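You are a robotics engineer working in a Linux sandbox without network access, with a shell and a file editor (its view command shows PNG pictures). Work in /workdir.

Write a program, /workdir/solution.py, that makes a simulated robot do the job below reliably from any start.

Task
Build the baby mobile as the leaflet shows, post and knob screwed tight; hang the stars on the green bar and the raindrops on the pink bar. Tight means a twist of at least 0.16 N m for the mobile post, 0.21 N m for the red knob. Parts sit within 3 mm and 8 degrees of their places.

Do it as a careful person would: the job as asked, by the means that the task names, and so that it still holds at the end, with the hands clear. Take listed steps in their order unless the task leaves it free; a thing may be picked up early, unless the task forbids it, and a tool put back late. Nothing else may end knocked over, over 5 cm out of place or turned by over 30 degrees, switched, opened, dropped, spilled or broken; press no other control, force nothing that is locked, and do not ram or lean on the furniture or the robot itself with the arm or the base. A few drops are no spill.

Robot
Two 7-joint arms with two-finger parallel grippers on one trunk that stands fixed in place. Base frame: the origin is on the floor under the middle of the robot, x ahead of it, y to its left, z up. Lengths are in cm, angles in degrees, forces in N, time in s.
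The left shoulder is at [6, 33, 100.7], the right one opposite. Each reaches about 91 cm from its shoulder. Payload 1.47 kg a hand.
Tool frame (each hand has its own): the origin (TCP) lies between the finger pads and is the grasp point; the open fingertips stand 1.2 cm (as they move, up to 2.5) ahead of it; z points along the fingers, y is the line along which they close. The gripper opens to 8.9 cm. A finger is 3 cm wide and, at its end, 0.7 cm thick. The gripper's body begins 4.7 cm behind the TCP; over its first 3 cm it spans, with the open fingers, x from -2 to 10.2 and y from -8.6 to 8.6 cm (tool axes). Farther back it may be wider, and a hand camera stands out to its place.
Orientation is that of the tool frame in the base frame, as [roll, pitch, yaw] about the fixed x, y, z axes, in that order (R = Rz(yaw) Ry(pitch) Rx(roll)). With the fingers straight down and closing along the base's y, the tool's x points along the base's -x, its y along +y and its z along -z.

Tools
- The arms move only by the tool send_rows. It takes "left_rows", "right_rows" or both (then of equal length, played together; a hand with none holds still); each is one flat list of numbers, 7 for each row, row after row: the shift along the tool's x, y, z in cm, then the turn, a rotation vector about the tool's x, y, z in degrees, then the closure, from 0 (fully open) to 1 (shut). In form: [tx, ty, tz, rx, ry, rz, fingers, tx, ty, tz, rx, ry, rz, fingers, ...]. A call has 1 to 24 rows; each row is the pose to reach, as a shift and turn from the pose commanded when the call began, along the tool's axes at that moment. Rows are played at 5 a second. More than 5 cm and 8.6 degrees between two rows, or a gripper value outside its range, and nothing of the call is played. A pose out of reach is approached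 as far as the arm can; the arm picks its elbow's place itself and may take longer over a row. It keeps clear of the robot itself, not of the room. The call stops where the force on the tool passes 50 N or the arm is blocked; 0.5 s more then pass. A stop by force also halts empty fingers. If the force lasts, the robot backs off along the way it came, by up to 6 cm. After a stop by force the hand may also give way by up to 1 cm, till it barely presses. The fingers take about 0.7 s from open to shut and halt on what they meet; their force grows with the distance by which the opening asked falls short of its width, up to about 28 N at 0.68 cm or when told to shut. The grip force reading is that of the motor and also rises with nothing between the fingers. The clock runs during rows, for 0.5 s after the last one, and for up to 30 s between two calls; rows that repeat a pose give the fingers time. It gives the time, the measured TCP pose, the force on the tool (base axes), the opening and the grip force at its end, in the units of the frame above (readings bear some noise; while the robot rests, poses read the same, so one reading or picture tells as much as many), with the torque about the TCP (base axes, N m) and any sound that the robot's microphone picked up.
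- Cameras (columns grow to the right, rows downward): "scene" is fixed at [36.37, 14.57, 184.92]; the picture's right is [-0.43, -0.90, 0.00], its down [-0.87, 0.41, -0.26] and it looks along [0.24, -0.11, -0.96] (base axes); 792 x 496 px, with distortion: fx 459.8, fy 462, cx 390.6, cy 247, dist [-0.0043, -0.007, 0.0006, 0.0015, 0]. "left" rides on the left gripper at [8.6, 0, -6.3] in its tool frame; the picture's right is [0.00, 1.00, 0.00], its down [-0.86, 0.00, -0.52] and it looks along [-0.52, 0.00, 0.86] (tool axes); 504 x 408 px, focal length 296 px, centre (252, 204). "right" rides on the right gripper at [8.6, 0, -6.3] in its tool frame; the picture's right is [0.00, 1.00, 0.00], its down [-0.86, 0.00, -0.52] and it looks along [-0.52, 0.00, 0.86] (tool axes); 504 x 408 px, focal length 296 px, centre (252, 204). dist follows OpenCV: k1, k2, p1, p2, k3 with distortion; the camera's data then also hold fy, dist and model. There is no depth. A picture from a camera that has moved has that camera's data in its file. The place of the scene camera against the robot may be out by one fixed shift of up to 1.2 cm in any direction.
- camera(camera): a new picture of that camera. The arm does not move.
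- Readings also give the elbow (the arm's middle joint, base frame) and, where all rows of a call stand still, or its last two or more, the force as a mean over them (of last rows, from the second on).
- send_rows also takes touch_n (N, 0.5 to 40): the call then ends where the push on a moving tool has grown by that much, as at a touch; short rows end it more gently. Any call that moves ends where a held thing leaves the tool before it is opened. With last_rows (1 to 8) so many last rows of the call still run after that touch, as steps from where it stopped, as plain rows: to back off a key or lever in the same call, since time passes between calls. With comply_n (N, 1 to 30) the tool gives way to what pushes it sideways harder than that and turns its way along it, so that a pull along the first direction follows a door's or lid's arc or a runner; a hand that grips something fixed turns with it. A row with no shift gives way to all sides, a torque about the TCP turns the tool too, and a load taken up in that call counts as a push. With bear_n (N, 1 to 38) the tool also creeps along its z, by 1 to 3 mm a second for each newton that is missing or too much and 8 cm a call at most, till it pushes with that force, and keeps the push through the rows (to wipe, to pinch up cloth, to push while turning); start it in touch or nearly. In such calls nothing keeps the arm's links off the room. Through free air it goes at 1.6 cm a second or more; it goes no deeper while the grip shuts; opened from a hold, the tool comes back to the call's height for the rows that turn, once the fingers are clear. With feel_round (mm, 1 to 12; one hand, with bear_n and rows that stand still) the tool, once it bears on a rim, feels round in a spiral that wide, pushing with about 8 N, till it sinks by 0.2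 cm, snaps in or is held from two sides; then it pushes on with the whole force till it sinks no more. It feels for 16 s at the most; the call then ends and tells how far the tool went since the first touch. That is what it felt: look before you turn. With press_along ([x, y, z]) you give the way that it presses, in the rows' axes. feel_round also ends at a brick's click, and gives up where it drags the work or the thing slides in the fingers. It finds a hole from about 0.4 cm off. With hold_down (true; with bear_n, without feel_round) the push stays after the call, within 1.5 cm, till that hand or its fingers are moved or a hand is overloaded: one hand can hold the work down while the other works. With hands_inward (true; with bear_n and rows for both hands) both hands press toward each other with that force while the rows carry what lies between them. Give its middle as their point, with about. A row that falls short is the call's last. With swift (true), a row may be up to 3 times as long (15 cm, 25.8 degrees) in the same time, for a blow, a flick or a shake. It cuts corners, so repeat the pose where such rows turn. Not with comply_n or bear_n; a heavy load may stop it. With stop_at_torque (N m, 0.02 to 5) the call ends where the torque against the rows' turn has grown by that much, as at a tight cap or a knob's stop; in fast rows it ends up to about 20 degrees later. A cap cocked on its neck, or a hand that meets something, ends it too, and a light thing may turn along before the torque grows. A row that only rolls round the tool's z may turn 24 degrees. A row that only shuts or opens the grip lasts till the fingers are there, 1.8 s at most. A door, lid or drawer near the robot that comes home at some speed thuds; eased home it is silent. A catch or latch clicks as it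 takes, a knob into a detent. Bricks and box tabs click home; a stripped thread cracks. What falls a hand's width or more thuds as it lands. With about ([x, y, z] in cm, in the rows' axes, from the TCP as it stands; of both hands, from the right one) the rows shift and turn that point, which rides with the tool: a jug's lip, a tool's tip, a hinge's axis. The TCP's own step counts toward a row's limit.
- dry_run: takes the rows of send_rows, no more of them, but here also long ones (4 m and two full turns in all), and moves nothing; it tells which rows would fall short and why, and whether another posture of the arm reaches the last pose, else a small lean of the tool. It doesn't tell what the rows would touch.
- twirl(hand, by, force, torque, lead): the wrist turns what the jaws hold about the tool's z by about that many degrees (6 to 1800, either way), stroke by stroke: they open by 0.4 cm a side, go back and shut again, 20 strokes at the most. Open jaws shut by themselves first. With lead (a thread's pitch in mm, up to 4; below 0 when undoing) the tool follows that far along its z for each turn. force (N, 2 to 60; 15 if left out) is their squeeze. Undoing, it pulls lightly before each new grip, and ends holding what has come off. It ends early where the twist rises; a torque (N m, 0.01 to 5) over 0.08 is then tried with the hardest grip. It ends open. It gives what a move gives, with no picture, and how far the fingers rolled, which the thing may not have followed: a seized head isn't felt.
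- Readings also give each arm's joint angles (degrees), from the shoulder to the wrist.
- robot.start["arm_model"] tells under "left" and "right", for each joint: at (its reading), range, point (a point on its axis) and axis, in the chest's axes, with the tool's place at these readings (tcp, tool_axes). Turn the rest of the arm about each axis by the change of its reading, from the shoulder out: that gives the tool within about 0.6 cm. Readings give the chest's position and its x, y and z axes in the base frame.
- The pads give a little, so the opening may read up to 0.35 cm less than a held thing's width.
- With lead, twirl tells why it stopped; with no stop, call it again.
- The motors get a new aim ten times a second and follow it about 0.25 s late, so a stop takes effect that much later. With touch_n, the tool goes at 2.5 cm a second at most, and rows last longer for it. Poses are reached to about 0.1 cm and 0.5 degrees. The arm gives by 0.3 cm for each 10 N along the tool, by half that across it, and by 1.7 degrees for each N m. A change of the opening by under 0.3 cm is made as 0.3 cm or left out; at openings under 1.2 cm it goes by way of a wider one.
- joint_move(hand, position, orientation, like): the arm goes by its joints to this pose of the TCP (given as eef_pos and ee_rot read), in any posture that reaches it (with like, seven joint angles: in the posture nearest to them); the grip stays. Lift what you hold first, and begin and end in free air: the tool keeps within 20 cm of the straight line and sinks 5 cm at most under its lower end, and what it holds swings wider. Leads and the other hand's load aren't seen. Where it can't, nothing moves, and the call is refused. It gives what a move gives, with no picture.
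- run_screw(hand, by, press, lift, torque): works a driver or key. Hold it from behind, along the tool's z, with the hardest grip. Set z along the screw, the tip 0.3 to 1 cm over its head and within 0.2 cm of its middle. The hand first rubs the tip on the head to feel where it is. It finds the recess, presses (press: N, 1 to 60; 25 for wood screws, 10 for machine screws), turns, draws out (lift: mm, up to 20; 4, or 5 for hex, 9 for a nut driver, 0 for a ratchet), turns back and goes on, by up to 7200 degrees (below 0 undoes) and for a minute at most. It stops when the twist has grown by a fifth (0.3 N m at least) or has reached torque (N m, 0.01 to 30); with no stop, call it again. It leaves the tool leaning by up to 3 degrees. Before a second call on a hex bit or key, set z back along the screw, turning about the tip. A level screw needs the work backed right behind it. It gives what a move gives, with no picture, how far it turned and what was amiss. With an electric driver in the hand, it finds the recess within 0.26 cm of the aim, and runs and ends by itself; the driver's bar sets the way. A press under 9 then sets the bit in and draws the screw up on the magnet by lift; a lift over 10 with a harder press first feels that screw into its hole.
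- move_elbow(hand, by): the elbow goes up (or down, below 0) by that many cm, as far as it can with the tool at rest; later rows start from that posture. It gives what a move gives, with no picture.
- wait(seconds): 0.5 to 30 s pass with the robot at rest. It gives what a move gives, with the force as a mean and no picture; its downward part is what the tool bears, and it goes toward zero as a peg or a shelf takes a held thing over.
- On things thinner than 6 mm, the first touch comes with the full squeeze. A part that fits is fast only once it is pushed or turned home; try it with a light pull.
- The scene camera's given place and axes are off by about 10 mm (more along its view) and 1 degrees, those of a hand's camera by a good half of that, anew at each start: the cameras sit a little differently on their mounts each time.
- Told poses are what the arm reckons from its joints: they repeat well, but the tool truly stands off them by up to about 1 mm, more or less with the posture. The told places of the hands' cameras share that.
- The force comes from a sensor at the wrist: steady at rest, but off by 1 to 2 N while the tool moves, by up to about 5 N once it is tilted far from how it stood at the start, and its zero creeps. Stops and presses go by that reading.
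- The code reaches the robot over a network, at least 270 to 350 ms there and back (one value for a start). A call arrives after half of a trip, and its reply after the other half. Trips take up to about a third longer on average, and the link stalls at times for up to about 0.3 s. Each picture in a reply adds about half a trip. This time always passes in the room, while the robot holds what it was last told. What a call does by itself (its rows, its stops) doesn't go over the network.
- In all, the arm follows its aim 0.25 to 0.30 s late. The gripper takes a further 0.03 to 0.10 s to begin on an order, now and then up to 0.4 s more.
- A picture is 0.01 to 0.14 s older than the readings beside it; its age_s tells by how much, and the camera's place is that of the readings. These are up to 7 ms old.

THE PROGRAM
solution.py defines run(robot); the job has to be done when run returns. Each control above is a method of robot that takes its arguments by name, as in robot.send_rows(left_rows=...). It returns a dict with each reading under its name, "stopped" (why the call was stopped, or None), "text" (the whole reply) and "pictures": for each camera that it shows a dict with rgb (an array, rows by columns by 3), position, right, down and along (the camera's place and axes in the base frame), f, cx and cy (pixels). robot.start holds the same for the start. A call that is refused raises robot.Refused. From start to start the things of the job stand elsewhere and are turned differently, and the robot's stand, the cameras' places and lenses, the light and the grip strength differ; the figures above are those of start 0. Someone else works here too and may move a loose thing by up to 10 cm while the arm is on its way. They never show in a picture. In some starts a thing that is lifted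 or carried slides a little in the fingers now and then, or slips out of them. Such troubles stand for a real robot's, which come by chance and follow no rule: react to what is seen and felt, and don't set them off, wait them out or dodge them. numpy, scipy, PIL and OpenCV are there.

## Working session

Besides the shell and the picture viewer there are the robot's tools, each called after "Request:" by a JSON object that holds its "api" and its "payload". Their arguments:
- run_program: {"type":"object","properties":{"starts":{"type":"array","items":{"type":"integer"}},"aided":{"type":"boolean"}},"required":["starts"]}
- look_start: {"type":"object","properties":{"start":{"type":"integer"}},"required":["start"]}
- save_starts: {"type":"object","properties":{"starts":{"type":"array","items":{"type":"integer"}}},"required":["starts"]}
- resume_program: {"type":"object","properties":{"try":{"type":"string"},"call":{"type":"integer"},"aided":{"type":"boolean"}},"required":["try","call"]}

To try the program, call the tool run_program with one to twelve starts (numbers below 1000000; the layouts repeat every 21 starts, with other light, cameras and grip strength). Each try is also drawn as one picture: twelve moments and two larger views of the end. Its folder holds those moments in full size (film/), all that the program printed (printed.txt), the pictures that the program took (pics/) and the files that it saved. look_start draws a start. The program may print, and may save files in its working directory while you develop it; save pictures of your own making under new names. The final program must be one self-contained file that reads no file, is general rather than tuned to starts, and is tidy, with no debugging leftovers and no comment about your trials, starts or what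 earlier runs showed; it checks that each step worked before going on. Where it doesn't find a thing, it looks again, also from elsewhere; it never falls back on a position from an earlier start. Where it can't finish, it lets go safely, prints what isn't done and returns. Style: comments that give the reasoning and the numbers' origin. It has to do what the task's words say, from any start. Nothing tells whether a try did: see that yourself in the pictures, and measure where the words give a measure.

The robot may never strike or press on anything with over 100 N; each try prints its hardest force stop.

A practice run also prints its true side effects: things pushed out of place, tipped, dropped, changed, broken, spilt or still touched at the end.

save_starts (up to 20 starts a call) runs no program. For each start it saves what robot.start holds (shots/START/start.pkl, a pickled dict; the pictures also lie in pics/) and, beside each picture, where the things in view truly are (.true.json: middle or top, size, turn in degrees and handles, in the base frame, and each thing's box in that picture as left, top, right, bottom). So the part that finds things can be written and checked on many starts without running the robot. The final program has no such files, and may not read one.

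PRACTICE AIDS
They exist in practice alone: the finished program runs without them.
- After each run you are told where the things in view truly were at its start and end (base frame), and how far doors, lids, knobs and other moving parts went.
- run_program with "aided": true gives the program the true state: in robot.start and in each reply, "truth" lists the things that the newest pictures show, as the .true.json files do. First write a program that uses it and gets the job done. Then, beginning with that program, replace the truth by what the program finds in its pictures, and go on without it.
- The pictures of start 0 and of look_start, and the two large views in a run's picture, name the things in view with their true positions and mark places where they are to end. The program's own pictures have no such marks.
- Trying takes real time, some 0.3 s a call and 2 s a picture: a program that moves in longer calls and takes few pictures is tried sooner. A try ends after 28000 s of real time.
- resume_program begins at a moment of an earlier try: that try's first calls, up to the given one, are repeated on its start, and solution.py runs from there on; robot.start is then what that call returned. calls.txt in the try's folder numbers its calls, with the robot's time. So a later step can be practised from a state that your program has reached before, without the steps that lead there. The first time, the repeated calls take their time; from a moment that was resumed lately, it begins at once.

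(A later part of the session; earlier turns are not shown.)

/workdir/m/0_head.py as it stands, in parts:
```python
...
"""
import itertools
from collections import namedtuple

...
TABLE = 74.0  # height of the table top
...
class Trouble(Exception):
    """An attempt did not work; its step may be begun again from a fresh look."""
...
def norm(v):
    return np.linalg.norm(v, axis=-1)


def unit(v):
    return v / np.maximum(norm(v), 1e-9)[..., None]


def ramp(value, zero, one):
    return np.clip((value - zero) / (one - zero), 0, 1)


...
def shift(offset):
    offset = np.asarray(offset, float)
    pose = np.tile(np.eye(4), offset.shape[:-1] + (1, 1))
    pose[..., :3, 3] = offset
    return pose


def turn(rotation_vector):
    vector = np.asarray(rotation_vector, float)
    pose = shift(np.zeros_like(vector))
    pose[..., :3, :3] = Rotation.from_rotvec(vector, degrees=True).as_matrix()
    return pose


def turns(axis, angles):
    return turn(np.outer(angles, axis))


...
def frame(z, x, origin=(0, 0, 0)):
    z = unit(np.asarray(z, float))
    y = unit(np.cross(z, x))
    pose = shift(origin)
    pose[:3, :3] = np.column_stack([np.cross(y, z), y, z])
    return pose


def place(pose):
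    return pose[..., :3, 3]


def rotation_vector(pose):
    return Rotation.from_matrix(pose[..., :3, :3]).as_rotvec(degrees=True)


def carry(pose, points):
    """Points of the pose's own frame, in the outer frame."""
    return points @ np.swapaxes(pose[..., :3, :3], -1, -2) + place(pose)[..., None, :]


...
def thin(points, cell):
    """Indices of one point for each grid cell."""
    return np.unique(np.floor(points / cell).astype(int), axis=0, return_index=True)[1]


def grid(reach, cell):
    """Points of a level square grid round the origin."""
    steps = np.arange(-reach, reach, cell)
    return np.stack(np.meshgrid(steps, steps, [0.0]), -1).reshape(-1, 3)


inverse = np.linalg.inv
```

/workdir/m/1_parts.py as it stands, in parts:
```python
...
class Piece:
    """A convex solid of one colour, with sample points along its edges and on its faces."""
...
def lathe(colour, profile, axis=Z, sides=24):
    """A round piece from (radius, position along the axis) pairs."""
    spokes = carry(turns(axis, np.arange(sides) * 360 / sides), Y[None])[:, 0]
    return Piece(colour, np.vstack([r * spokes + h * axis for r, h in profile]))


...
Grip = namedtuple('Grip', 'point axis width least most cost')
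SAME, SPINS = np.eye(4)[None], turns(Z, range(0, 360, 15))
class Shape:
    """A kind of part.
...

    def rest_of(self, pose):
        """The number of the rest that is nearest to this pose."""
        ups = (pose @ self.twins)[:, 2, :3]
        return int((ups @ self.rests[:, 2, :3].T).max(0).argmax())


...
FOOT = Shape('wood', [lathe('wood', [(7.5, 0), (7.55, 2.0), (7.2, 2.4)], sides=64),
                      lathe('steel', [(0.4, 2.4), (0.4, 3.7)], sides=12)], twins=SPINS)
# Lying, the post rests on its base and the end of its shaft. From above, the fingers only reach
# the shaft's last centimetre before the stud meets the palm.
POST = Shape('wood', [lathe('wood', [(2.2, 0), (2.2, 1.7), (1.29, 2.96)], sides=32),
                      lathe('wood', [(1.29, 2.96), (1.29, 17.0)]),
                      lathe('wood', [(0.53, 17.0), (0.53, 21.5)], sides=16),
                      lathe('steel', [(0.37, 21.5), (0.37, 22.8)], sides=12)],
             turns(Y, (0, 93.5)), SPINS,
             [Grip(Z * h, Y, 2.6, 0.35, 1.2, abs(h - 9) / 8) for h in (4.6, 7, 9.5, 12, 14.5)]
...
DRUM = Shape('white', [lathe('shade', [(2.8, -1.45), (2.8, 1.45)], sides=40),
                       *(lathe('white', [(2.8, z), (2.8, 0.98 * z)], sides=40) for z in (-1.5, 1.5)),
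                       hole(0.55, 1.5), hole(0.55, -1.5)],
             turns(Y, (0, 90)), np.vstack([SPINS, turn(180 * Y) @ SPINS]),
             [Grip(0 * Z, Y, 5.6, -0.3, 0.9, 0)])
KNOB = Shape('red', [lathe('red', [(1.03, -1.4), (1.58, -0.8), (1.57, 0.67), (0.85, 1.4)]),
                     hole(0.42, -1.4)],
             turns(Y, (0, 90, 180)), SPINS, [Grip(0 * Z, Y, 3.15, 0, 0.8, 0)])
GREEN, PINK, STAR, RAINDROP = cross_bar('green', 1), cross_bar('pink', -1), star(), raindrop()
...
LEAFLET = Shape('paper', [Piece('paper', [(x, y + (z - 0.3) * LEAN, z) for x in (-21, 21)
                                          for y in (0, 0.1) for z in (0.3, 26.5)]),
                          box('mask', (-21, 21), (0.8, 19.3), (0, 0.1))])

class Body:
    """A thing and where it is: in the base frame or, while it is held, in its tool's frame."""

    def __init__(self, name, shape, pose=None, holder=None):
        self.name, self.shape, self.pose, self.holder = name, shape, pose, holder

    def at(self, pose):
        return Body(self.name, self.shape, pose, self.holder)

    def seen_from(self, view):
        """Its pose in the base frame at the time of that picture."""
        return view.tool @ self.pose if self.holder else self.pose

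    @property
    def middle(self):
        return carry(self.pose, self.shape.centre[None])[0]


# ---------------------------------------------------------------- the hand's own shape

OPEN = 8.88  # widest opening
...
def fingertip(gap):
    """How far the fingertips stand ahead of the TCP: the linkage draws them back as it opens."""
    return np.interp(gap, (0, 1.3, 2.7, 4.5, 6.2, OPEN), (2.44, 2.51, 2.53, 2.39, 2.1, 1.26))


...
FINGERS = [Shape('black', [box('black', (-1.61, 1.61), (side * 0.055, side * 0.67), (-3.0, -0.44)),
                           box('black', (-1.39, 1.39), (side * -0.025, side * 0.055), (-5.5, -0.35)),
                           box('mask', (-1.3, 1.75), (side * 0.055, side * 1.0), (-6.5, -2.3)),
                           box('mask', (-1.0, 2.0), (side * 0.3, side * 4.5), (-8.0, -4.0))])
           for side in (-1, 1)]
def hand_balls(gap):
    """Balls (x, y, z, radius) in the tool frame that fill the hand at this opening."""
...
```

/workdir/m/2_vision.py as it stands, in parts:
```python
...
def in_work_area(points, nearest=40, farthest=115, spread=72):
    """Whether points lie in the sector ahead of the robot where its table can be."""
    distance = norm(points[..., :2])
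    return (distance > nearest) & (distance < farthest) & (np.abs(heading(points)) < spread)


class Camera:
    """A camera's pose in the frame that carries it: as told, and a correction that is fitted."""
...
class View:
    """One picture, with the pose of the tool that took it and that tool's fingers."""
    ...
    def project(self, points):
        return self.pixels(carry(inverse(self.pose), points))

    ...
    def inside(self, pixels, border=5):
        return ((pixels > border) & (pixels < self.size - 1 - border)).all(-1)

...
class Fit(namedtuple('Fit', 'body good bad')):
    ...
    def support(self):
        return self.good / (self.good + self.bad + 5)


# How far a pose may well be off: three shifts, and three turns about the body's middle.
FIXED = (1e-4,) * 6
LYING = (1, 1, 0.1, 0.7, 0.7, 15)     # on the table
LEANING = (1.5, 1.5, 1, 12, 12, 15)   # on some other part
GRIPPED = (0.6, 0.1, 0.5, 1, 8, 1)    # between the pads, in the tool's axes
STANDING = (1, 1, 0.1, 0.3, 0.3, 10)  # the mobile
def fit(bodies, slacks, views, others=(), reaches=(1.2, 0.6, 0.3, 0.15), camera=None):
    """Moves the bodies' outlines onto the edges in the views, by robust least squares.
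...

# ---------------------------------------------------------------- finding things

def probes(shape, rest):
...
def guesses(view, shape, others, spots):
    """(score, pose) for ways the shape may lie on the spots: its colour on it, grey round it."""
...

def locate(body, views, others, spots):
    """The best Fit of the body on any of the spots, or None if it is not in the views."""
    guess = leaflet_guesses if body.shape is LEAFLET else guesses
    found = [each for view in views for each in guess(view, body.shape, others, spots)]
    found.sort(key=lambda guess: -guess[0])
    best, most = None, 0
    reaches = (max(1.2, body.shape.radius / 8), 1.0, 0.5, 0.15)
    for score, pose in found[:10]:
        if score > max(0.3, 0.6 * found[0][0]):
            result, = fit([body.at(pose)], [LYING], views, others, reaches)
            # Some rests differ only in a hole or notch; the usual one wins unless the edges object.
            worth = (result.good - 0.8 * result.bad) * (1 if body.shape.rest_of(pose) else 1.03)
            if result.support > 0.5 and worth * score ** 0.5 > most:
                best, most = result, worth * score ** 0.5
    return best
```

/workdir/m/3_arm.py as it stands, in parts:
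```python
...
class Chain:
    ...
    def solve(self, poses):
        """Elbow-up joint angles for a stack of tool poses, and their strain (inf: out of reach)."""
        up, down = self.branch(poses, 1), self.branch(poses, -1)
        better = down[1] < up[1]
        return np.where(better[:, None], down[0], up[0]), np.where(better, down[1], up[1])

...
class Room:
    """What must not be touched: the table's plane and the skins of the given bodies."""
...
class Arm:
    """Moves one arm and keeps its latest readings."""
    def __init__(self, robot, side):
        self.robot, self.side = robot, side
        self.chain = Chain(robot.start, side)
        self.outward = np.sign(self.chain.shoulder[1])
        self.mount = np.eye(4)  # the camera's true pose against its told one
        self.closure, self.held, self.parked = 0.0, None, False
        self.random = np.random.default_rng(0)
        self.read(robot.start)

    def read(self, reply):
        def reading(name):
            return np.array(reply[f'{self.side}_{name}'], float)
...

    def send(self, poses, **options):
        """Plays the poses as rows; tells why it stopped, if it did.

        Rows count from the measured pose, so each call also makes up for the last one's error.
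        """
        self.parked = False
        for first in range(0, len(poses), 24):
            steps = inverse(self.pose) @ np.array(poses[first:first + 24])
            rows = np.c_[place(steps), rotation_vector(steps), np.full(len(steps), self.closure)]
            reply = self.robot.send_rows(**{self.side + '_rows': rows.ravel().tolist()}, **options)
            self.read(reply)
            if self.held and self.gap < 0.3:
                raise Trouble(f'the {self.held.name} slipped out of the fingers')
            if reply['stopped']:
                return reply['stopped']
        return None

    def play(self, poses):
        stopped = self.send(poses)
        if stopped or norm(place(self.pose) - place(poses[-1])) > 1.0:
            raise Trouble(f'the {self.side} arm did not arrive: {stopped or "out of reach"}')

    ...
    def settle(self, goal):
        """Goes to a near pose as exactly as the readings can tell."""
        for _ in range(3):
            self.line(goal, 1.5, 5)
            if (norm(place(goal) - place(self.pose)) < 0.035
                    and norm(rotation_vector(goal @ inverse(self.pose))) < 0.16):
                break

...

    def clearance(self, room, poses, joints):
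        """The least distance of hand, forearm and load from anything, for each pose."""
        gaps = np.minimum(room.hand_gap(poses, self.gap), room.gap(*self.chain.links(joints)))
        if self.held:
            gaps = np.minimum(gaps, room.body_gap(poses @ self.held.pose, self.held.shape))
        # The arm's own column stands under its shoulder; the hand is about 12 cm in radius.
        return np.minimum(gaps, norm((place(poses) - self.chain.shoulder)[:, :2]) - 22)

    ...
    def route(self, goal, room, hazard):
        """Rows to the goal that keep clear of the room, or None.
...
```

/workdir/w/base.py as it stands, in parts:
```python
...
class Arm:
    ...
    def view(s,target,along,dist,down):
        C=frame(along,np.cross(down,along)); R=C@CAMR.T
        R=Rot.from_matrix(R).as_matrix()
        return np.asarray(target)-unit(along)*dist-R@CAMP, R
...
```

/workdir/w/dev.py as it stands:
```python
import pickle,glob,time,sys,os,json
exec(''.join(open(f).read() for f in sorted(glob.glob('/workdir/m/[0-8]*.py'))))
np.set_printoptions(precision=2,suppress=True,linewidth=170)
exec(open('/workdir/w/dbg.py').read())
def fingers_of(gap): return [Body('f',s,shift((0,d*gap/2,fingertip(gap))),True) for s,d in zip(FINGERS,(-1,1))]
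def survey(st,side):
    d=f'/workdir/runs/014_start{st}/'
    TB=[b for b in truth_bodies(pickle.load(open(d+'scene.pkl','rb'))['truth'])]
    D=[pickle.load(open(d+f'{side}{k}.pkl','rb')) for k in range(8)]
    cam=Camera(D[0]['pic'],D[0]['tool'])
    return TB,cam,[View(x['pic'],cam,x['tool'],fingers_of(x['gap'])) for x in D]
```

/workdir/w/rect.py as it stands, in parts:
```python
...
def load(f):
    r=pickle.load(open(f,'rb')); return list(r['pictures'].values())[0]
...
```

```bash
cd /workdir; cat > w/t10.py <<'E'
exec(open('/workdir/w/dev.py').read())
SP=grid(115,.6); SP=SP[in_work_area(SP)]+TABLE*Z
import pickle
for st in map(int,sys.argv[1:]):
  S=pickle.load(open(f'runs/014_start{st}/scene.pkl','rb')); sv=View(S['pic'],Camera(S['pic']))
  B=[Body(n,s) for n,s in (('leaflet',LEAFLET),('foot',FOOT),('green',GREEN),('pink',PINK),('post',POST),('star',STAR),('star',STAR),('drop',RAINDROP),('drop',RAINDROP),('knob',KNOB),('drum',DRUM))]
  for b in B:
      r=locate(b,[sv],[x for x in B if x.pose is not None],SP); b.pose=r.body.pose if r else None
  for side in ('left','right'):
    if not os.path.exists(f'runs/014_start{st}/{side}0.pkl'): continue
    out=[]
    for n in (4,8):
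        TB,cam,V=survey(st,side); V=V[:n]; t=time.time()
        F=V[0].fingers
        for v in V: v.fingers=[]
        fit(F,[FIXED]*2,V[:4],reaches=(1.6,1.2,.6,.3,.15),camera=cam)
        seen=[]
        for b in B[1:]:
            sp=SP if b.pose is None else SP[norm((SP-b.middle)[:,:2])<7]
            r=locate(b,V[:4],seen+F+B[:1],sp)
            if r: seen.append(r.body)
        t1=time.time()-t
        R=fit(seen+F,[LEANING if b.shape is POST else LYING for b in seen]+[FIXED]*2,V,B[:1],camera=cam)
        txt=''
        for r in R[:-2]:
            e=[r.body.middle-b.middle for b in TB if b.name==r.body.name]
            txt+=f' {r.body.name[:3]}{r.body.shape.rest_of(r.body.pose)} '+(f'{min(norm(np.array(e))):.2f}' if e else '?')+f'/{r.support:.2f}'
        print(st,side,n,f'{t1:.0f} {time.time()-t:.0f}s',place(cam.error),rotation_vector(cam.error),txt,flush=True)
E
(OMP_NUM_THREADS=1 python w/t10.py 0 3 6 > w/o1.txt &  OMP_NUM_THREADS=1 python w/t10.py 10 13 41 > w/o2.txt; wait); cat w/o1.txt w/o2.txt
```

```text
0 left 4 7 7s [ 0.77  0.17 -0.52] [ 0.01 -0.24 -0.63]  foo0 0.12/0.97 gre0 0.09/0.97 pin0 0.12/0.94 pos1 0.13/0.96 sta0 0.12/0.85 dro0 0.18/0.95 dro0 0.09/0.92 kno0 0.09/0.95 dru0 0.05/0.92
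0 left 8 6 7s [ 0.71  0.16 -0.51] [-0.01 -0.09 -0.85]  foo0 0.06/0.97 gre0 0.14/0.97 pin0 0.14/0.95 pos1 0.12/0.95 sta0 0.11/0.86 dro0 0.23/0.91 dro0 0.21/0.93 kno0 0.17/0.96 dru0 0.08/0.88
0 right 4 6 6s [ 0.2   0.52 -0.49] [ 1.06 -0.19 -0.58]  foo0 0.11/0.94 gre2 0.12/0.72 sta0 0.18/0.86 sta0 0.25/0.83 dro0 0.12/0.92 dro0 0.15/0.92 kno0 0.13/0.89 dru0 0.11/0.88
0 right 8 6 7s [ 0.2   0.52 -0.5 ] [ 1.13 -0.2  -0.6 ]  foo0 0.09/0.94 gre2 0.08/0.84 sta0 0.08/0.86 sta0 0.27/0.81 dro0 0.04/0.91 dro0 0.13/0.92 kno0 0.10/0.93 dru0 0.13/0.81
3 left 4 5 5s [-0.21  0.29 -0.67] [0.49 0.11 0.3 ]  foo0 0.09/0.95 gre0 0.27/0.98 pin0 0.23/0.97 pos1 0.17/0.95 sta0 0.23/0.89 dro0 0.25/0.90 kno1 0.30/0.86 dru0 0.22/0.89
3 left 8 5 6s [-0.26  0.28 -0.66] [0.48 0.28 0.07]  foo0 0.18/0.95 gre0 0.26/0.96 pin0 0.33/0.96 pos1 0.30/0.95 sta0 0.40/0.93 dro0 0.47/0.95 kno1 0.22/0.89 dru0 0.36/0.89
3 right 4 6 6s [-0.37  0.51  0.71] [ 0.07 -0.5   0.12]  foo0 0.11/0.98 pos1 0.31/0.97 sta0 0.10/0.88 sta0 0.12/0.90 dro0 0.10/0.96 dro0 0.11/0.91 kno0 0.10/0.94 dru0 0.46/0.79
3 right 8 6 7s [-0.34  0.5   0.71] [ 0.06 -0.59  0.27]  foo0 0.06/0.97 pos1 0.20/0.96 sta0 0.08/0.87 sta0 0.11/0.91 dro0 0.08/0.95 dro0 0.11/0.92 kno0 0.16/0.97 dru0 0.44/0.80
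6 left 4 5 6s [0.28 0.84 0.51] [ 0.25 -0.18  0.18]  foo0 0.09/0.95 gre0 0.11/0.93 pin0 0.09/0.96 pos1 0.07/0.96 sta0 0.07/0.84 sta0 0.15/0.89 dro0 0.18/0.91 kno1 0.17/0.81 dru0 0.13/0.85
6 left 8 5 6s [0.25 0.84 0.52] [ 0.27 -0.08  0.04]  foo0 0.15/0.95 gre0 0.16/0.93 pin0 0.15/0.95 pos1 0.07/0.95 sta0 0.07/0.89 sta0 0.24/0.91 dro0 0.27/0.94 kno1 0.05/0.84 dru0 0.20/0.82
6 right 4 7 7s [0.02 0.41 0.51] [ 0.3  -0.53 -0.3 ]  foo0 0.11/0.96 pin0 0.16/0.93 pos1 0.13/0.88 sta0 0.20/0.87 sta0 0.20/0.89 dro0 0.19/0.96 dro0 0.27/0.96 kno2 0.31/0.81 dru0 0.61/0.83
6 right 8 6 7s [0.03 0.4  0.53] [ 0.28 -0.58 -0.23]  foo0 0.20/0.94 pin0 0.23/0.90 pos1 0.49/0.85 sta0 0.18/0.86 sta0 0.21/0.89 dro0 0.24/0.94 dro0 0.25/0.95 kno2 0.23/0.81 dru0 0.61/0.82
10 left 4 6 7s [ 0.16 -0.11  1.18] [ 0.43 -0.32 -0.45]  foo0 0.10/0.97 gre0 0.16/0.95 pin0 0.20/0.92 pos1 0.11/0.97 sta0 0.26/0.91 sta0 0.09/0.50 dro0 0.23/0.92 kno0 0.07/0.95 dru0 0.03/0.93
10 left 8 6 7s [ 0.13 -0.12  1.19] [ 0.41 -0.2  -0.63]  foo0 0.14/0.96 gre0 0.18/0.96 pin0 0.23/0.94 pos1 0.20/0.97 sta0 0.40/0.92 sta0 0.10/0.52 dro0 0.32/0.93 kno0 0.06/0.96 dru0 0.04/0.87
10 right 4 5 5s [0.1  1.04 1.02] [ 0.38  0.18 -0.45]  foo0 0.20/0.92 gre0 0.16/0.91 pin2 0.31/0.79 pos1 0.68/0.89 sta0 0.17/0.86 dro0 0.14/0.94 dro0 0.16/0.92 kno0 0.16/0.88 dru0 0.11/0.83
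10 right 8 5 5s [0.1  1.03 1.03] [ 0.36  0.18 -0.45]  foo0 0.20/0.90 gre0 0.14/0.90 pin2 0.06/0.73 pos1 0.69/0.89 sta0 0.20/0.86 dro0 0.13/0.94 dro0 0.17/0.92 kno0 0.14/0.88 dru0 0.10/0.84
13 left 4 5 6s [-0.19 -0.41 -0.06] [ 0.43  0.17 -0.06]  foo0 0.18/0.97 gre0 0.16/0.95 pin0 0.17/0.97 pos1 0.22/0.88 sta0 0.36/0.87 dro0 0.20/0.90 kno0 0.02/0.94 dru0 0.18/0.84
13 left 8 5 6s [-0.18 -0.41 -0.04] [ 0.43  0.15 -0.03]  foo0 0.20/0.92 gre0 0.17/0.91 pin0 0.17/0.96 pos1 0.32/0.88 sta0 0.34/0.87 dro0 0.22/0.90 kno0 0.02/0.94 dru0 0.20/0.81
13 right 4 6 7s [ 0.03  0.29 -1.04] [-0.2  -0.19  0.11]  foo0 0.03/0.97 pin0 0.46/0.95 pos1 0.53/0.82 sta0 0.33/0.82 sta0 0.09/0.85 dro0 0.15/0.92 dro0 0.10/0.91 kno0 0.23/0.72
13 right 8 7 7s [ 0.    0.3  -1.05] [-0.14 -0.05  0.07]  foo0 0.02/0.94 pin0 0.19/0.90 pos1 0.20/0.80 sta0 0.32/0.81 sta0 0.05/0.86 dro0 0.17/0.88 dro0 0.10/0.92 kno0 0.11/0.77
41 left 4 6 7s [ 0.13 -0.04  0.71] [ 0.69 -0.17  0.47]  foo0 0.14/0.95 gre0 0.24/0.95 pin0 0.25/0.87 pos1 0.11/0.79 sta0 0.23/0.86 sta0 0.35/0.89 dro0 0.30/0.93 kno1 0.17/0.86 dru0 0.17/0.84
41 left 8 6 7s [ 0.12 -0.05  0.72] [ 0.68 -0.14  0.44]  foo0 0.17/0.90 gre0 0.23/0.95 pin0 0.25/0.88 pos1 0.11/0.83 sta0 0.23/0.90 sta0 0.38/0.89 dro0 0.41/0.95 kno1 0.16/0.85 dru0 0.19/0.81
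41 right 4 7 7s [-0.28  0.27 -0.65] [0.11 0.41 0.45]  foo0 0.17/0.97 gre0 0.16/0.89 pos1 0.13/0.98 sta0 0.19/0.88 sta0 0.19/0.87 dro0 0.06/0.95 dro0 0.13/0.96 kno0 0.12/0.85 dru0 0.23/0.88
41 right 8 7 8s [-0.29  0.27 -0.63] [0.11 0.45 0.44]  foo0 0.15/0.95 gre0 0.19/0.93 pos1 0.08/0.98 sta0 0.18/0.86 sta0 0.17/0.85 dro0 0.05/0.91 dro0 0.14/0.95 kno0 0.10/0.90 dru0 0.22/0.87
```

```bash
cd /workdir; cat > w/t11.py <<'E'
exec(open('/workdir/w/dev.py').read())
SP=grid(115,.6); SP=SP[in_work_area(SP)]+TABLE*Z
ims=[]
for st,side,name in ((3,'left','knob'),(6,'left','knob'),(6,'right','knob'),(41,'left','knob'),(0,'right','green'),(10,'right','pink'),(0,'left','knob'),(0,'left','green'),(0,'left','pink')):
    TB,cam,V=survey(st,side); V=V[:4]; F=V[0].fingers
    for v in V: v.fingers=[]
    fit(F,[FIXED]*2,V[:4],reaches=(1.6,1.2,.6,.3,.15),camera=cam)
    b=[x for x in TB if x.name==name][0]; O=[x for x in TB if x is not b]+F
    for k in range(2):
      sp=SP[norm((SP-b.middle)[:,:2])<7]
      found=sorted([g for v in V for g in guesses(v,b.shape,O,sp)],key=lambda g:-g[0]); txt=''
      for s,p in found[:10]:
        r=fit([b.at(p)],[LYING],V,O,(max(1.2,b.shape.radius/8),1,.5,.15))[0]
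        txt+=f' r{b.shape.rest_of(p)} {s:.2f} {r.good:.0f}/{r.bad:.0f}'
      print(st,side,name,txt)
      fit([x for x in TB if x.name not in('leaflet','post')]+F,[LYING]*(len([x for x in TB if x.name not in('leaflet','post')]))+[FIXED]*2,V,camera=cam)
E
OMP_NUM_THREADS=1 python w/t11.py
```

```text
3 left knob  r2 1.50 190/57 r1 1.49 180/18 r1 1.48 180/16 r0 1.47 167/15 r0 1.47 167/15 r1 1.46 178/26 r2 1.46 187/58 r1 1.46 184/28 r1 1.42 184/29 r0 1.41 167/15
3 left knob  r2 1.43 192/55 r1 1.39 177/19 r1 1.38 198/25 r2 1.35 192/55 r0 1.35 185/0 r1 1.33 182/16 r1 1.32 198/24 r1 1.30 190/31 r0 1.29 185/0 r1 1.29 182/27
6 left knob  r1 1.31 165/43 r1 1.24 165/43 r2 1.23 165/56 r1 1.21 145/15 r1 1.20 149/28 r1 1.20 146/29 r2 1.18 161/56 r2 1.18 162/57 r1 1.17 149/28 r0 1.16 139/9
6 left knob  r1 1.32 159/20 r1 1.27 159/20 r1 1.27 159/26 r2 1.23 171/46 r1 1.22 157/40 r1 1.21 140/20 r1 1.19 151/18 r0 1.18 155/1 r0 1.16 154/0 r2 1.10 172/45
6 right knob  r2 1.27 107/16 r1 1.23 87/5 r0 1.22 89/0 r1 1.22 96/22 r1 1.15 91/4 r2 1.10 107/16 r0 1.07 91/0 r1 1.05 87/3 r0 0.71 92/0 r2 0.63 32/108
6 right knob  r2 1.28 106/18 r1 1.21 84/11 r0 1.20 88/0 r1 1.14 81/10 r1 1.13 85/31 r2 1.12 106/18 r1 1.10 82/8 r0 1.09 85/0 r2 0.68 31/109 r2 0.61 26/108
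41 left knob  r1 1.35 142/22 r0 1.30 119/25 r0 1.27 119/25 r1 1.27 141/35 r0 1.27 115/23 r2 1.26 135/55 r2 1.24 135/61 r2 1.23 135/61 r1 1.20 141/43 r1 1.20 133/12
41 left knob  r0 1.27 140/0 r1 1.26 143/43 r0 1.26 144/0 r0 1.21 144/0 r1 1.20 135/46 r2 1.19 137/46 r1 1.18 122/21 r2 1.15 137/46 r1 1.14 143/43 r2 1.10 137/46
0 right green  r1 0.85 90/60 r0 0.80 91/91 r0 0.76 114/69 r1 0.75 80/77 r2 0.72 121/68 r2 0.61 122/74 r1 0.48 63/101 r0 0.44 91/91 r2 0.38 83/76 r1 0.34 80/77
0 right green  r0 0.75 144/20 r1 0.71 102/63 r1 0.70 95/64 r0 0.67 136/24 r2 0.57 130/29 r2 0.54 147/20 r1 0.39 91/68 r0 0.37 104/73 r2 0.36 110/84 r0 0.35 115/62
10 right pink  r0 1.18 98/51 r0 1.11 99/53 r2 1.03 108/29 r1 1.02 79/81 r2 1.01 110/24 r1 1.00 101/43
10 right pink  r0 1.16 101/63 r0 1.10 134/8 r1 1.04 102/25 r1 1.04 114/15 r2 1.03 111/26 r2 1.02 104/26
0 left knob  r1 1.39 116/25 r1 1.38 127/51 r0 1.33 121/11 r2 1.30 141/41 r1 1.28 131/49 r1 1.19 133/38 r0 1.18 133/9 r0 1.13 134/8 r2 1.13 135/43 r1 1.13 121/22
0 left knob  r1 1.35 140/41 r1 1.34 116/19 r0 1.29 129/2 r2 1.28 142/41 r1 1.22 143/45 r1 1.14 117/22 r1 1.13 116/21 r0 1.13 129/3 r1 1.10 143/45 r2 1.04 145/42
0 left green  r1 1.47 398/295 r1 1.46 373/317 r0 1.45 684/21 r0 1.43 681/21 r0 1.27 682/22 r1 1.20 373/317 r0 1.20 417/356 r0 1.19 684/21 r1 1.19 376/309 r1 1.18 398/295
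0 left green  r1 1.48 404/297 r0 1.46 688/14 r0 1.46 684/16 r1 1.46 382/309 r0 1.27 685/15 r2 1.23 624/90 r0 1.21 405/381 r1 1.21 279/450 r0 1.20 406/385 r1 1.19 404/297
0 left pink  r0 1.40 799/59 r1 1.40 377/444 r2 1.40 727/124 r2 1.39 728/126 r1 1.39 353/486 r0 1.36 796/58 r1 1.36 377/444 r0 1.36 798/58 r1 1.33 351/490 r0 1.32 798/58
0 left pink  r2 1.39 745/120 r0 1.38 801/45 r1 1.37 388/434 r0 1.36 797/46 r0 1.35 798/45 r1 1.35 354/485 r1 1.34 388/434 r1 1.33 354/485 r0 1.31 797/46 r2 1.28 747/117
```

```bash
cd /workdir; python - <<'E'
s=open('m/2_vision.py').read()
i=s.index('def locate(')
s=s[:i]+'''def locate(body, views, others, spots):
    """The best Fit of the body on any of the spots, or None if it is not in the views."""
    guess = leaflet_guesses if body.shape is LEAFLET else guesses
    found = [each for view in views for each in guess(view, body.shape, others, spots)]
    found.sort(key=lambda each: -each[0])
    best, most, rests = None, 0, []
    reaches = (max(1.2, body.shape.radius / 8), 1.0, 0.5, 0.15)
    for score, pose in found:
        rests.append(body.shape.rest_of(pose))
        if score > max(0.3, 0.6 * found[0][0]) and rests.count(rests[-1]) <= 3:
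            result, = fit([body.at(pose)], [LYING], views, others, reaches)
            # Some rests differ only in a hole or notch; the usual one wins unless the edges object.
            worth = result.worth * score ** 0.5 * (1 if rests[-1] else 1.1)
            if result.support > 0.45 and worth > most:
                best, most = result, worth
    return best
'''
s=s.replace('''        return self.good / (self.good + self.bad + 5)
''','''        return self.good / (self.good + self.bad + 5)

    @property
    def worth(self):
        """For comparing fits of one thing: few misses tell more than many hits."""
        return self.good ** 0.5 * self.support ** 3
''')
s=s.replace('''LYING = (1, 1, 0.1, 0.7, 0.7, 15)     # on the table
''','''LEVEL = (1, 1, 1e-4, 1e-4, 1e-4, 15)  # on the table, as it lay before
LYING = (1, 1, 0.1, 0.7, 0.7, 15)     # on the table
''')
open('m/2_vision.py','w').write(s)

s=open('m/0_head.py').read()
s=s.replace('import itertools\n','import functools\nimport itertools\n')
s=s.replace('''inverse = np.linalg.inv
''','''def level_distance(a, b):
    return norm((a - b)[..., :2])


inverse = np.linalg.inv
''')
open('m/0_head.py','w').write(s)

s=open('m/1_parts.py').read()
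s=s.replace('''    def rest_of(self, pose):''','''    def distance(self, points):
        """How far the points are outside it: exact off its faces, a little short off its edges."""
        return np.min([(points @ p.planes[:, :3].T + p.planes[:, 3]).max(-1) for p in self.pieces], 0)

    def plus(self, other, pose, colour=None):
        """This shape with another one added to it."""
        added = [Piece(colour or p.colour, carry(pose, p.corners)) for p in other.pieces]
        return Shape(self.colour, self.pieces + added)

    def rest_of(self, pose):''')
s=s.replace('''                      lathe('steel', [(0.4, 2.4), (0.4, 3.7)], sides=12)], twins=SPINS)''','''                      lathe('steel', [(0.4, 2.4), (0.4, 3.7)], sides=12)],
             twins=SPINS, grips=[Grip(3.2 * Z, Y, 0.8, -0.25, 0.55, 0)])''')
s=s.replace('''# ---------------------------------------------------------------- the hand's own shape
''','''# ---------------------------------------------------------------- the hand's own shape
''')
s+='''

class Holds(namedtuple('Holds', 'poses widths prices')):
    """Ways to hold a part: the tool's poses in the part's frame, and the widths between the pads."""

    def where(self, choice):
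        return Holds(*(field[choice] for field in self))

    def dearer(self, extra):
        """With these prices added: the cheapest first, and those of infinite price left out."""
        prices = self.prices + extra
        order = np.argsort(prices)[:np.isfinite(prices).sum()]
        return Holds(self.poses, self.widths, prices).where(order)

    @property
    def count(self):
        return len(self.prices)


@functools.cache
def holds_of(shape):
    """Each grip from every side, at several depths, in the pads' middle or toward their edges."""
    around = (turns(Y, range(0, 360, 15))[:, None] @ turns(Z, (0, 180))).reshape(-1, 4, 4)
    found = []
    for grip in shape.grips:
        facing = X if grip.axis @ Z else Z
        base = frame(facing, np.cross(grip.axis, facing), grip.point)
        balls = hand_balls(grip.width + 0.6)
        for overlap in np.arange(grip.most, grip.least - 0.01, -0.2):
            for aside in (0, -0.8, 0.8):
                poses = base @ around @ shift((aside, 0, overlap - fingertip(grip.width)))
                poses = poses[(shape.distance(carry(poses, balls[:, :3])) - balls[:, 3]).min(1) > 0.19]
                # A part's origin is its hole, which the camera should see.
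                hidden = ramp(-place(inverse(poses))[:, 0], 1, 3)
                prices = grip.cost + 2 * (grip.most - overlap) + 0.8 * abs(aside) + hidden
                found += [(twin @ poses, np.full(len(poses), grip.width), prices) for twin in shape.twins]
    holds = Holds(*map(np.concatenate, zip(*found)))
    return holds.where(thin(holds.poses.reshape(-1, 16) + 0.0123, 0.05))
'''
open('m/1_parts.py','w').write(s)

s=open('m/3_arm.py').read()
s=s.replace('''        self.mount = np.eye(4)  # the camera's true pose against its told one
        self.closure, self.held, self.parked = 0.0, None, False
        self.random = np.random.default_rng(0)
        self.read(robot.start)
''','''        self.closure, self.held, self.parked = 0.0, None, False
        self.missed = []  # poses that it did not get to
        self.random = np.random.default_rng(0)
        self.read(robot.start)
        self.camera = Camera(robot.start['pictures'][side], self.pose)
''')
s=s.replace('''    def send(self, poses, **options):''','''    def rest(self):
        self.read(self.robot.wait(seconds=0.5))

    def look(self):
        """A View from the hand, taken at rest so that picture and reading agree."""
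        self.rest()
        picture = self.robot.camera(camera=self.side)['pictures'][self.side]
        fingers = [Body('finger', shape, shift((0, side * self.gap / 2, fingertip(self.gap))), self)
                   for shape, side in zip(FINGERS, (-1, 1))]
        return View(picture, self.camera, self.pose, fingers)

    def send(self, poses, **options):''')
s=s.replace('''                raise Trouble(f'the {self.held.name} slipped out of the fingers')
''','''                lost = self.unload()
                lost.sure = False
                raise Trouble(f'the {lost.name} slipped out of the fingers')
''')
s=s.replace('''            raise Trouble(f'the {self.side} arm did not arrive''','''            self.missed.append(poses[-1])
            raise Trouble(f'the {self.side} arm did not arrive''')
s=s.replace('''    def clearance(self, room, poses, joints):''','''    def unload(self):
        """Books the held body as lying where it is now."""
        body, self.held = self.held, None
        body.pose, body.holder = self.pose @ body.pose, None
        return body

    def upright(self, point, roll):
        """The tool pointing down at the point, rolled clockwise from the middle of the last joint."""
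        pose = frame(-Z, point - self.chain.shoulder, point)
        return pose @ turn((roll + self.outward * self.chain.solve(pose[None])[0][0, 6]) * Z)

    def roll_to(self, goal, angle):
        """Rolls the empty hand by that angle about its own axis, and ends at the goal."""
        self.play(goal @ turns(Z, np.linspace(-angle, 0, int(abs(angle) / 20) + 2)[1:]))
        self.settle(goal)

    def clearance(self, room, poses, joints):''')
open('m/3_arm.py','w').write(s)

s=open('m/1_parts.py').read()
s=s.replace('''        self.name, self.shape, self.pose, self.holder = name, shape, pose, holder
''','''        self.name, self.shape, self.pose, self.holder = name, shape, pose, holder
        self.sure = False  # whether a hand's camera has seen it there
''')
open('m/1_parts.py','w').write(s)
E
cat > w/t12.py <<'E'
exec(open('/workdir/w/dev.py').read())
for n in 'FOOT POST DRUM KNOB GREEN STAR RAINDROP'.split():
    t=time.time(); h=holds_of(eval(n)); print(n,h.count,round(time.time()-t,1),np.unique(h.widths,return_counts=True))
h=holds_of(POST); m=(h.poses[:,2,2]<-.99); print(np.unique(np.round(np.c_[norm(place(h.poses[m])[:,:2]),h.poses[m][:,2,3],h.prices[m]],2),axis=0))
S=pickle.load(open('shots/0/start.pkl','rb'))
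class R: start=S
for side in ('left','right'):
    a=Arm(R,side)
    for roll in (-135,0,135): print(side,roll,a.chain.solve(a.upright(np.array([60,5,97.]),roll)[None]))
    for d in (58,60,62,63,64,65,66): print(d,[a.chain.solve(a.upright(a.chain.shoulder*(X+Y)+d*X+z*Z,0)[None])[1].round(2) for z in (102.5,104.5,106,107.5)])
E
OMP_NUM_THREADS=1 python w/t12.py
```

```text
FOOT 1176 0.0 (array([0.8]), array([1176]))
POST 23184 0.3 (array([2.6]), array([23184]))
DRUM 12096 0.2 (array([5.6]), array([12096]))
KNOB 8640 0.1 (array([3.15]), array([8640]))
GREEN 6888 0.3 (array([1.6, 2.4]), array([3436, 3452]))
STAR 3920 1.0 (array([1.6, 3.6, 5.1]), array([ 912, 1828, 1180]))
RAINDROP 4842 1.2 (array([1.6, 3.6, 4.6]), array([ 826, 1892, 2124]))
[[ 0.   18.43  1.5 ]
 [ 0.8  18.43  2.14]]
left -135 (array([[ 27.41,  27.53,  -0.  ,  79.41,  -0.  ,  73.05, 135.  ]]), array([0.38]))
left 0 (array([[27.41, 27.53, -0.  , 79.41, -0.  , 73.05, -0.  ]]), array([0.]))
left 135 (array([[  27.41,   27.53,   -0.  ,   79.41,   -0.  ,   73.05, -135.  ]]), array([0.38]))
58 [array([0.]), array([0.]), array([0.]), array([0.])]
60 [array([0.]), array([0.]), array([0.]), array([0.])]
62 [array([0.]), array([0.01]), array([0.09]), array([0.27])]
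63 [array([0.01]), array([0.12]), array([0.33]), array([0.73])]
64 [array([0.12]), array([0.41]), array([0.86]), array([inf])]
65 [array([0.42]), array([1.05]), array([inf]), array([inf])]
66 [array([1.1]), array([inf]), array([inf]), array([inf])]
right -135 (array([[  35.13,   41.65,    0.  ,   56.89,    0.  ,   81.46, -135.  ]]), array([0.46]))
right 0 (array([[35.13, 41.65,  0.  , 56.89,  0.  , 81.46,  0.  ]]), array([0.08]))
right 135 (array([[ 35.13,  41.65,   0.  ,  56.89,   0.  ,  81.46, 135.  ]]), array([0.46]))
58 [array([0.]), array([0.]), array([0.]), array([0.])]
60 [array([0.]), array([0.]), array([0.]), array([0.])]
62 [array([0.]), array([0.01]), array([0.09]), array([0.27])]
63 [array([0.01]), array([0.12]), array([0.32]), array([0.73])]
64 [array([0.12]), array([0.41]), array([0.85]), array([inf])]
65 [array([0.42]), array([1.05]), array([inf]), array([inf])]
66 [array([1.1]), array([inf]), array([inf]), array([inf])]
```

```bash
cd /workdir; python - <<'E'
s=open('m/1_parts.py').read()
s=s.replace('''

class Body:''','''
# Where each part belongs in the foot's frame, from stacking their heights. The pegs are free from
# 10 to 12.6 cm, and a ring hangs with its middle 0.72 cm under its peg's axis.
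PLAY = 0.72
HUNG = turns(Z, (0, 180, 90, 270)) @ frame(X, Z, (11.3, 0, 23.2 - PLAY))
PLACES = {POST: [shift(2.4 * Z)], DRUM: [shift(20.9 * Z)], GREEN: [shift(23.2 * Z)],
          PINK: [shift(23.2 * Z) @ turn(90 * Z)], KNOB: [shift(25.4 * Z)],
          STAR: HUNG[:2], RAINDROP: HUNG[2:]}


class Body:''',1)
open('m/1_parts.py','w').write(s)
s=open('m/2_vision.py').read()
s=s.replace('''            result, = fit([body.at(pose)], [LYING], views, others, reaches)
''','''            result = refit(body.at(pose), views, others, reaches)
''')
s=s.replace('''# ---------------------------------------------------------------- finding things
''','''def refit(body, views, others, reaches=(1.2, 0.6, 0.3, 0.15)):
    """Fits a loose body as it lay, or leaning on something if two views clearly say so."""
    result, = fit([body], [LYING], views, others, reaches)
    if len(views) > 1 and result.support < 0.9:
        leaning, = fit([body], [LEANING], views, others, (2.0, *reaches))
        if leaning.worth > 1.25 * result.worth and leaning.support > 0.7:
            return leaning
    return result


# ---------------------------------------------------------------- finding things
''')
open('m/2_vision.py','w').write(s)
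E
cat > m/4_bench.py <<'E'


# ---------------------------------------------------------------- knowing where things are

SPOTS = grid(115, 0.6)[in_work_area(grid(115, 0.6))] + TABLE * Z
CLOSE = 0.55  # the share of an outline that has to lie on edges for a fit to be believed


class Bench:
    """The two arms, and what is known about the things on the table."""

    def __init__(self, robot):
        self.robot = robot
        self.arms = [Arm(robot, 'left'), Arm(robot, 'right')]
        self.scene_camera = Camera(robot.start['pictures']['scene'])
        self.leaflet, self.mobile = Body('leaflet', LEAFLET), Body('foot', FOOT)
        self.post, self.drum, self.knob = Body('post', POST), Body('drum', DRUM), Body('knob', KNOB)
        self.green, self.pink = Body('green bar', GREEN), Body('pink bar', PINK)
        # Large things come first, so that small ones are not sought in their colours.
        self.bodies = [self.leaflet, self.mobile, self.green, self.pink, self.post,
                       Body('star', STAR), Body('star', STAR), Body('raindrop', RAINDROP),
                       Body('raindrop', RAINDROP), self.knob, self.drum]
        self.table = None

    def others(self, *bodies):
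        return [b for b in self.bodies if b.pose is not None and not b.holder and b not in bodies]

    def hiding(self, body):
        """All that may hide the body from a hand's camera."""
        return self.others(body) + [a.held for a in self.arms if a.held and a.held is not body]

    def off_table(self, points):
        """How far points are outside the part of the table that is known to be there."""
        return (points[..., :2] @ self.table[:, :2].T + self.table[:, 2]).max(-1)

    def nearest_arm(self, point):
        return min(self.arms, key=lambda arm: level_distance(arm.chain.shoulder, point))

    # ------------------------------------------------------------ going places

    def go(self, arm, goal):
        """Moves an arm clear of everything, once the other one is out of its way."""
        for other in self.arms:
            if other is not arm:
                self.park(other)
        self.travel(arm, goal)

    def travel(self, arm, goal):
        # A part that is dropped beyond the table's edge is lost for good.
        rows = arm.route(goal, Room(self.others()),
                         lambda points: np.maximum(self.off_table(points), 0).sum(1))
        if rows is None:
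            arm.missed.append(goal)
            raise Trouble(f'the {arm.side} arm has no free way')
        arm.play(rows)
        if abs(arm.joints[2]) > 25:  # the elbow has swung out on the way
            arm.read(self.robot.move_elbow(hand=arm.side, by=15))

    def park(self, arm):
        if not arm.parked:
            self.travel(arm, arm.parking)
            arm.park()

    # ------------------------------------------------------------ looking

    def scene(self):
        return View(self.robot.camera(camera='scene')['pictures']['scene'], self.scene_camera)

    def sought(self, body, views, others, near=None, reach=15):
        """The best Fit of the body near a point or anywhere, or None."""
        spots = SPOTS if near is None else SPOTS[level_distance(SPOTS, near) < reach]
        if body is not self.mobile:
            if self.mobile.pose is not None:  # it may have fallen on the foot
                spots = spots + np.outer(level_distance(spots, place(self.mobile.pose)) < 6.5, 2.4 * Z)
            return locate(body, views, others, spots)
        result = locate(Body('foot', FOOT), views, others, spots)
        if result is None or body.shape is FOOT:
            return result
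        pose = shift(place(result.body.pose) - place(body.pose)) @ body.pose
        yaws = [0] if self.green in self.bodies else range(-90, 90, 15)
        return max((fit([body.at(turned)], [STANDING], views, others, (2, 1, 0.5, 0.15))[0]
                    for turned in pose @ turns(Z, yaws)), key=lambda each: each.worth)

    def believe(self, body, result, sure=True):
        """Takes over a fitted pose if the edges support it."""
        if result is None or result.support < (CLOSE if sure else 0.45):
            return False
        body.pose, body.sure = result.body.pose, sure
        if body is self.mobile:
            body.pose = frame(Z, body.pose[:3, 0], place(body.pose) * (X + Y) + TABLE * Z)
        return True

    def survey(self):
        """Finds everything, and learns how the three cameras really sit."""
        for arm in self.arms:
            arm.park()
            arm.fingers(OPEN)
        scene = self.scene()
        for body in self.bodies:
            self.believe(body, self.sought(body, [scene], self.others(body)), sure=False)
        views = [view for arm in self.arms for view in self.calibrate(arm)]
        for body in self.bodies[1:]:
            near = None if body.pose is None else body.middle
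            nearest = views if near is None else sorted(
                views, key=lambda view: level_distance(place(view.tool), near))[:4]
            seen = [b for b in self.others(body) if b.sure or b is self.leaflet]
            self.believe(body, self.sought(body, nearest, seen, near, 7))
        seen = [body for body in self.bodies if body.sure]
        if len(seen) < 5:
            raise Trouble('too few parts are in sight')
        fit(seen, [FIXED] * len(seen), [scene], (), (4, 3, 2, 1.2, 0.6, 0.3), self.scene_camera)
        if not any(self.believe(self.leaflet, self.sought(self.leaflet, each, seen), sure=False)
                   for each in ([scene], views)):
            raise Trouble('the leaflet is not in sight')
        # The table lies under all that rests on it; only the post may overhang its edge.
        points = [b.middle[None] if b is self.post else carry(b.pose, b.shape.corners)
                  for b in self.others()]
        self.table = ConvexHull(np.vstack(points)[:, :2]).equations

    def calibrate(self, arm):
        """Four views from one spot, a quarter roll apart.

        The camera's error turns with the hand while the parts stay put, so the fit can tell the
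        two apart. The fingers, whose place is known, tie the camera to the tool.
        """
        middles = np.array([b.middle for b in self.others(self.leaflet)] + [65 * X])
        out = middles[np.argsort(level_distance(middles, arm.chain.shoulder))[:5]].mean(0)
        out = (out - arm.chain.shoulder) * (X + Y)
        spot = arm.chain.shoulder * (X + Y) + unit(out) * min(norm(out), 56) + (TABLE + 24) * Z
        self.go(arm, arm.upright(spot, -135))
        views = [arm.look()]
        for _ in range(3):
            arm.roll_to(arm.pose @ turn(90 * Z), 90)
            views.append(arm.look())
        fingers, bare = views[0].fingers, [view.without_fingers() for view in views]
        fit(fingers, [FIXED] * 2, bare, (), (1.6, 1.2, 0.6, 0.3, 0.15), arm.camera)
        seen = []
        for body in self.others(self.leaflet):
            result = self.sought(body, views, seen + [b for b in self.others() if b is self.leaflet],
                                 body.middle, 7)
            seen += [result.body] if result else []
        slacks = [LEANING if body.shape is POST else LYING for body in seen]
        fit(seen + fingers, slacks + [FIXED] * 2, bare, camera=arm.camera)
        return views

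    def refresh(self, view, *apart):
        """Checks that the things in view are where they were; someone may have moved one."""
        for body in self.others(*apart):
            if not view.inside(view.project(body.middle[None]))[0]:
                continue
            result, = fit([body], [LEVEL], [view], self.hiding(body), (0.6, 0.3, 0.15))
            if result.support > CLOSE or result.bad < 40 or body is self.leaflet:
                continue
            if not self.believe(body, self.sought(body, [view], self.hiding(body), body.middle)):
                self.believe(body, self.sought(body, [self.scene()], self.others(body), body.middle),
                             sure=False)

    def sight(self, body, views):
        """Measures a loose body in close views; it is sought round its place if it is not there."""
        result = refit(body, views, self.hiding(body))
        if result.support < 0.8 or not body.sure:
            again = self.sought(body, views, self.hiding(body), body.middle)
            if again and again.worth > 1.1 * result.worth:
                result = again
        if not self.believe(body, result):
            body.sure = False
            raise Trouble(f'the {body.name} is not where it was')

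    def viewpoints(self, arm, point):
        """Two tool poses, high over the table, from which the camera sees the point from two sides."""
        out = unit((point - arm.chain.shoulder) * (X + Y))
        poses = np.array([
            frame(out * np.sin(tilt) - Z * np.cos(tilt), out) @ roll @ arm.camera.told
            @ shift(-distance * Z) @ inverse(arm.camera.told)
            for tilt in np.radians((0, 20, 40)) for roll in turns(Z, range(0, 360, 30))
            for distance in (28, 36, 48)])
        poses[:, :3, 3] += point - carry(poses, place(arm.camera.told)[None] * 1)[:, 0] \
            - 0 * place(poses)
        return poses
E
```

```text
(no output)
```

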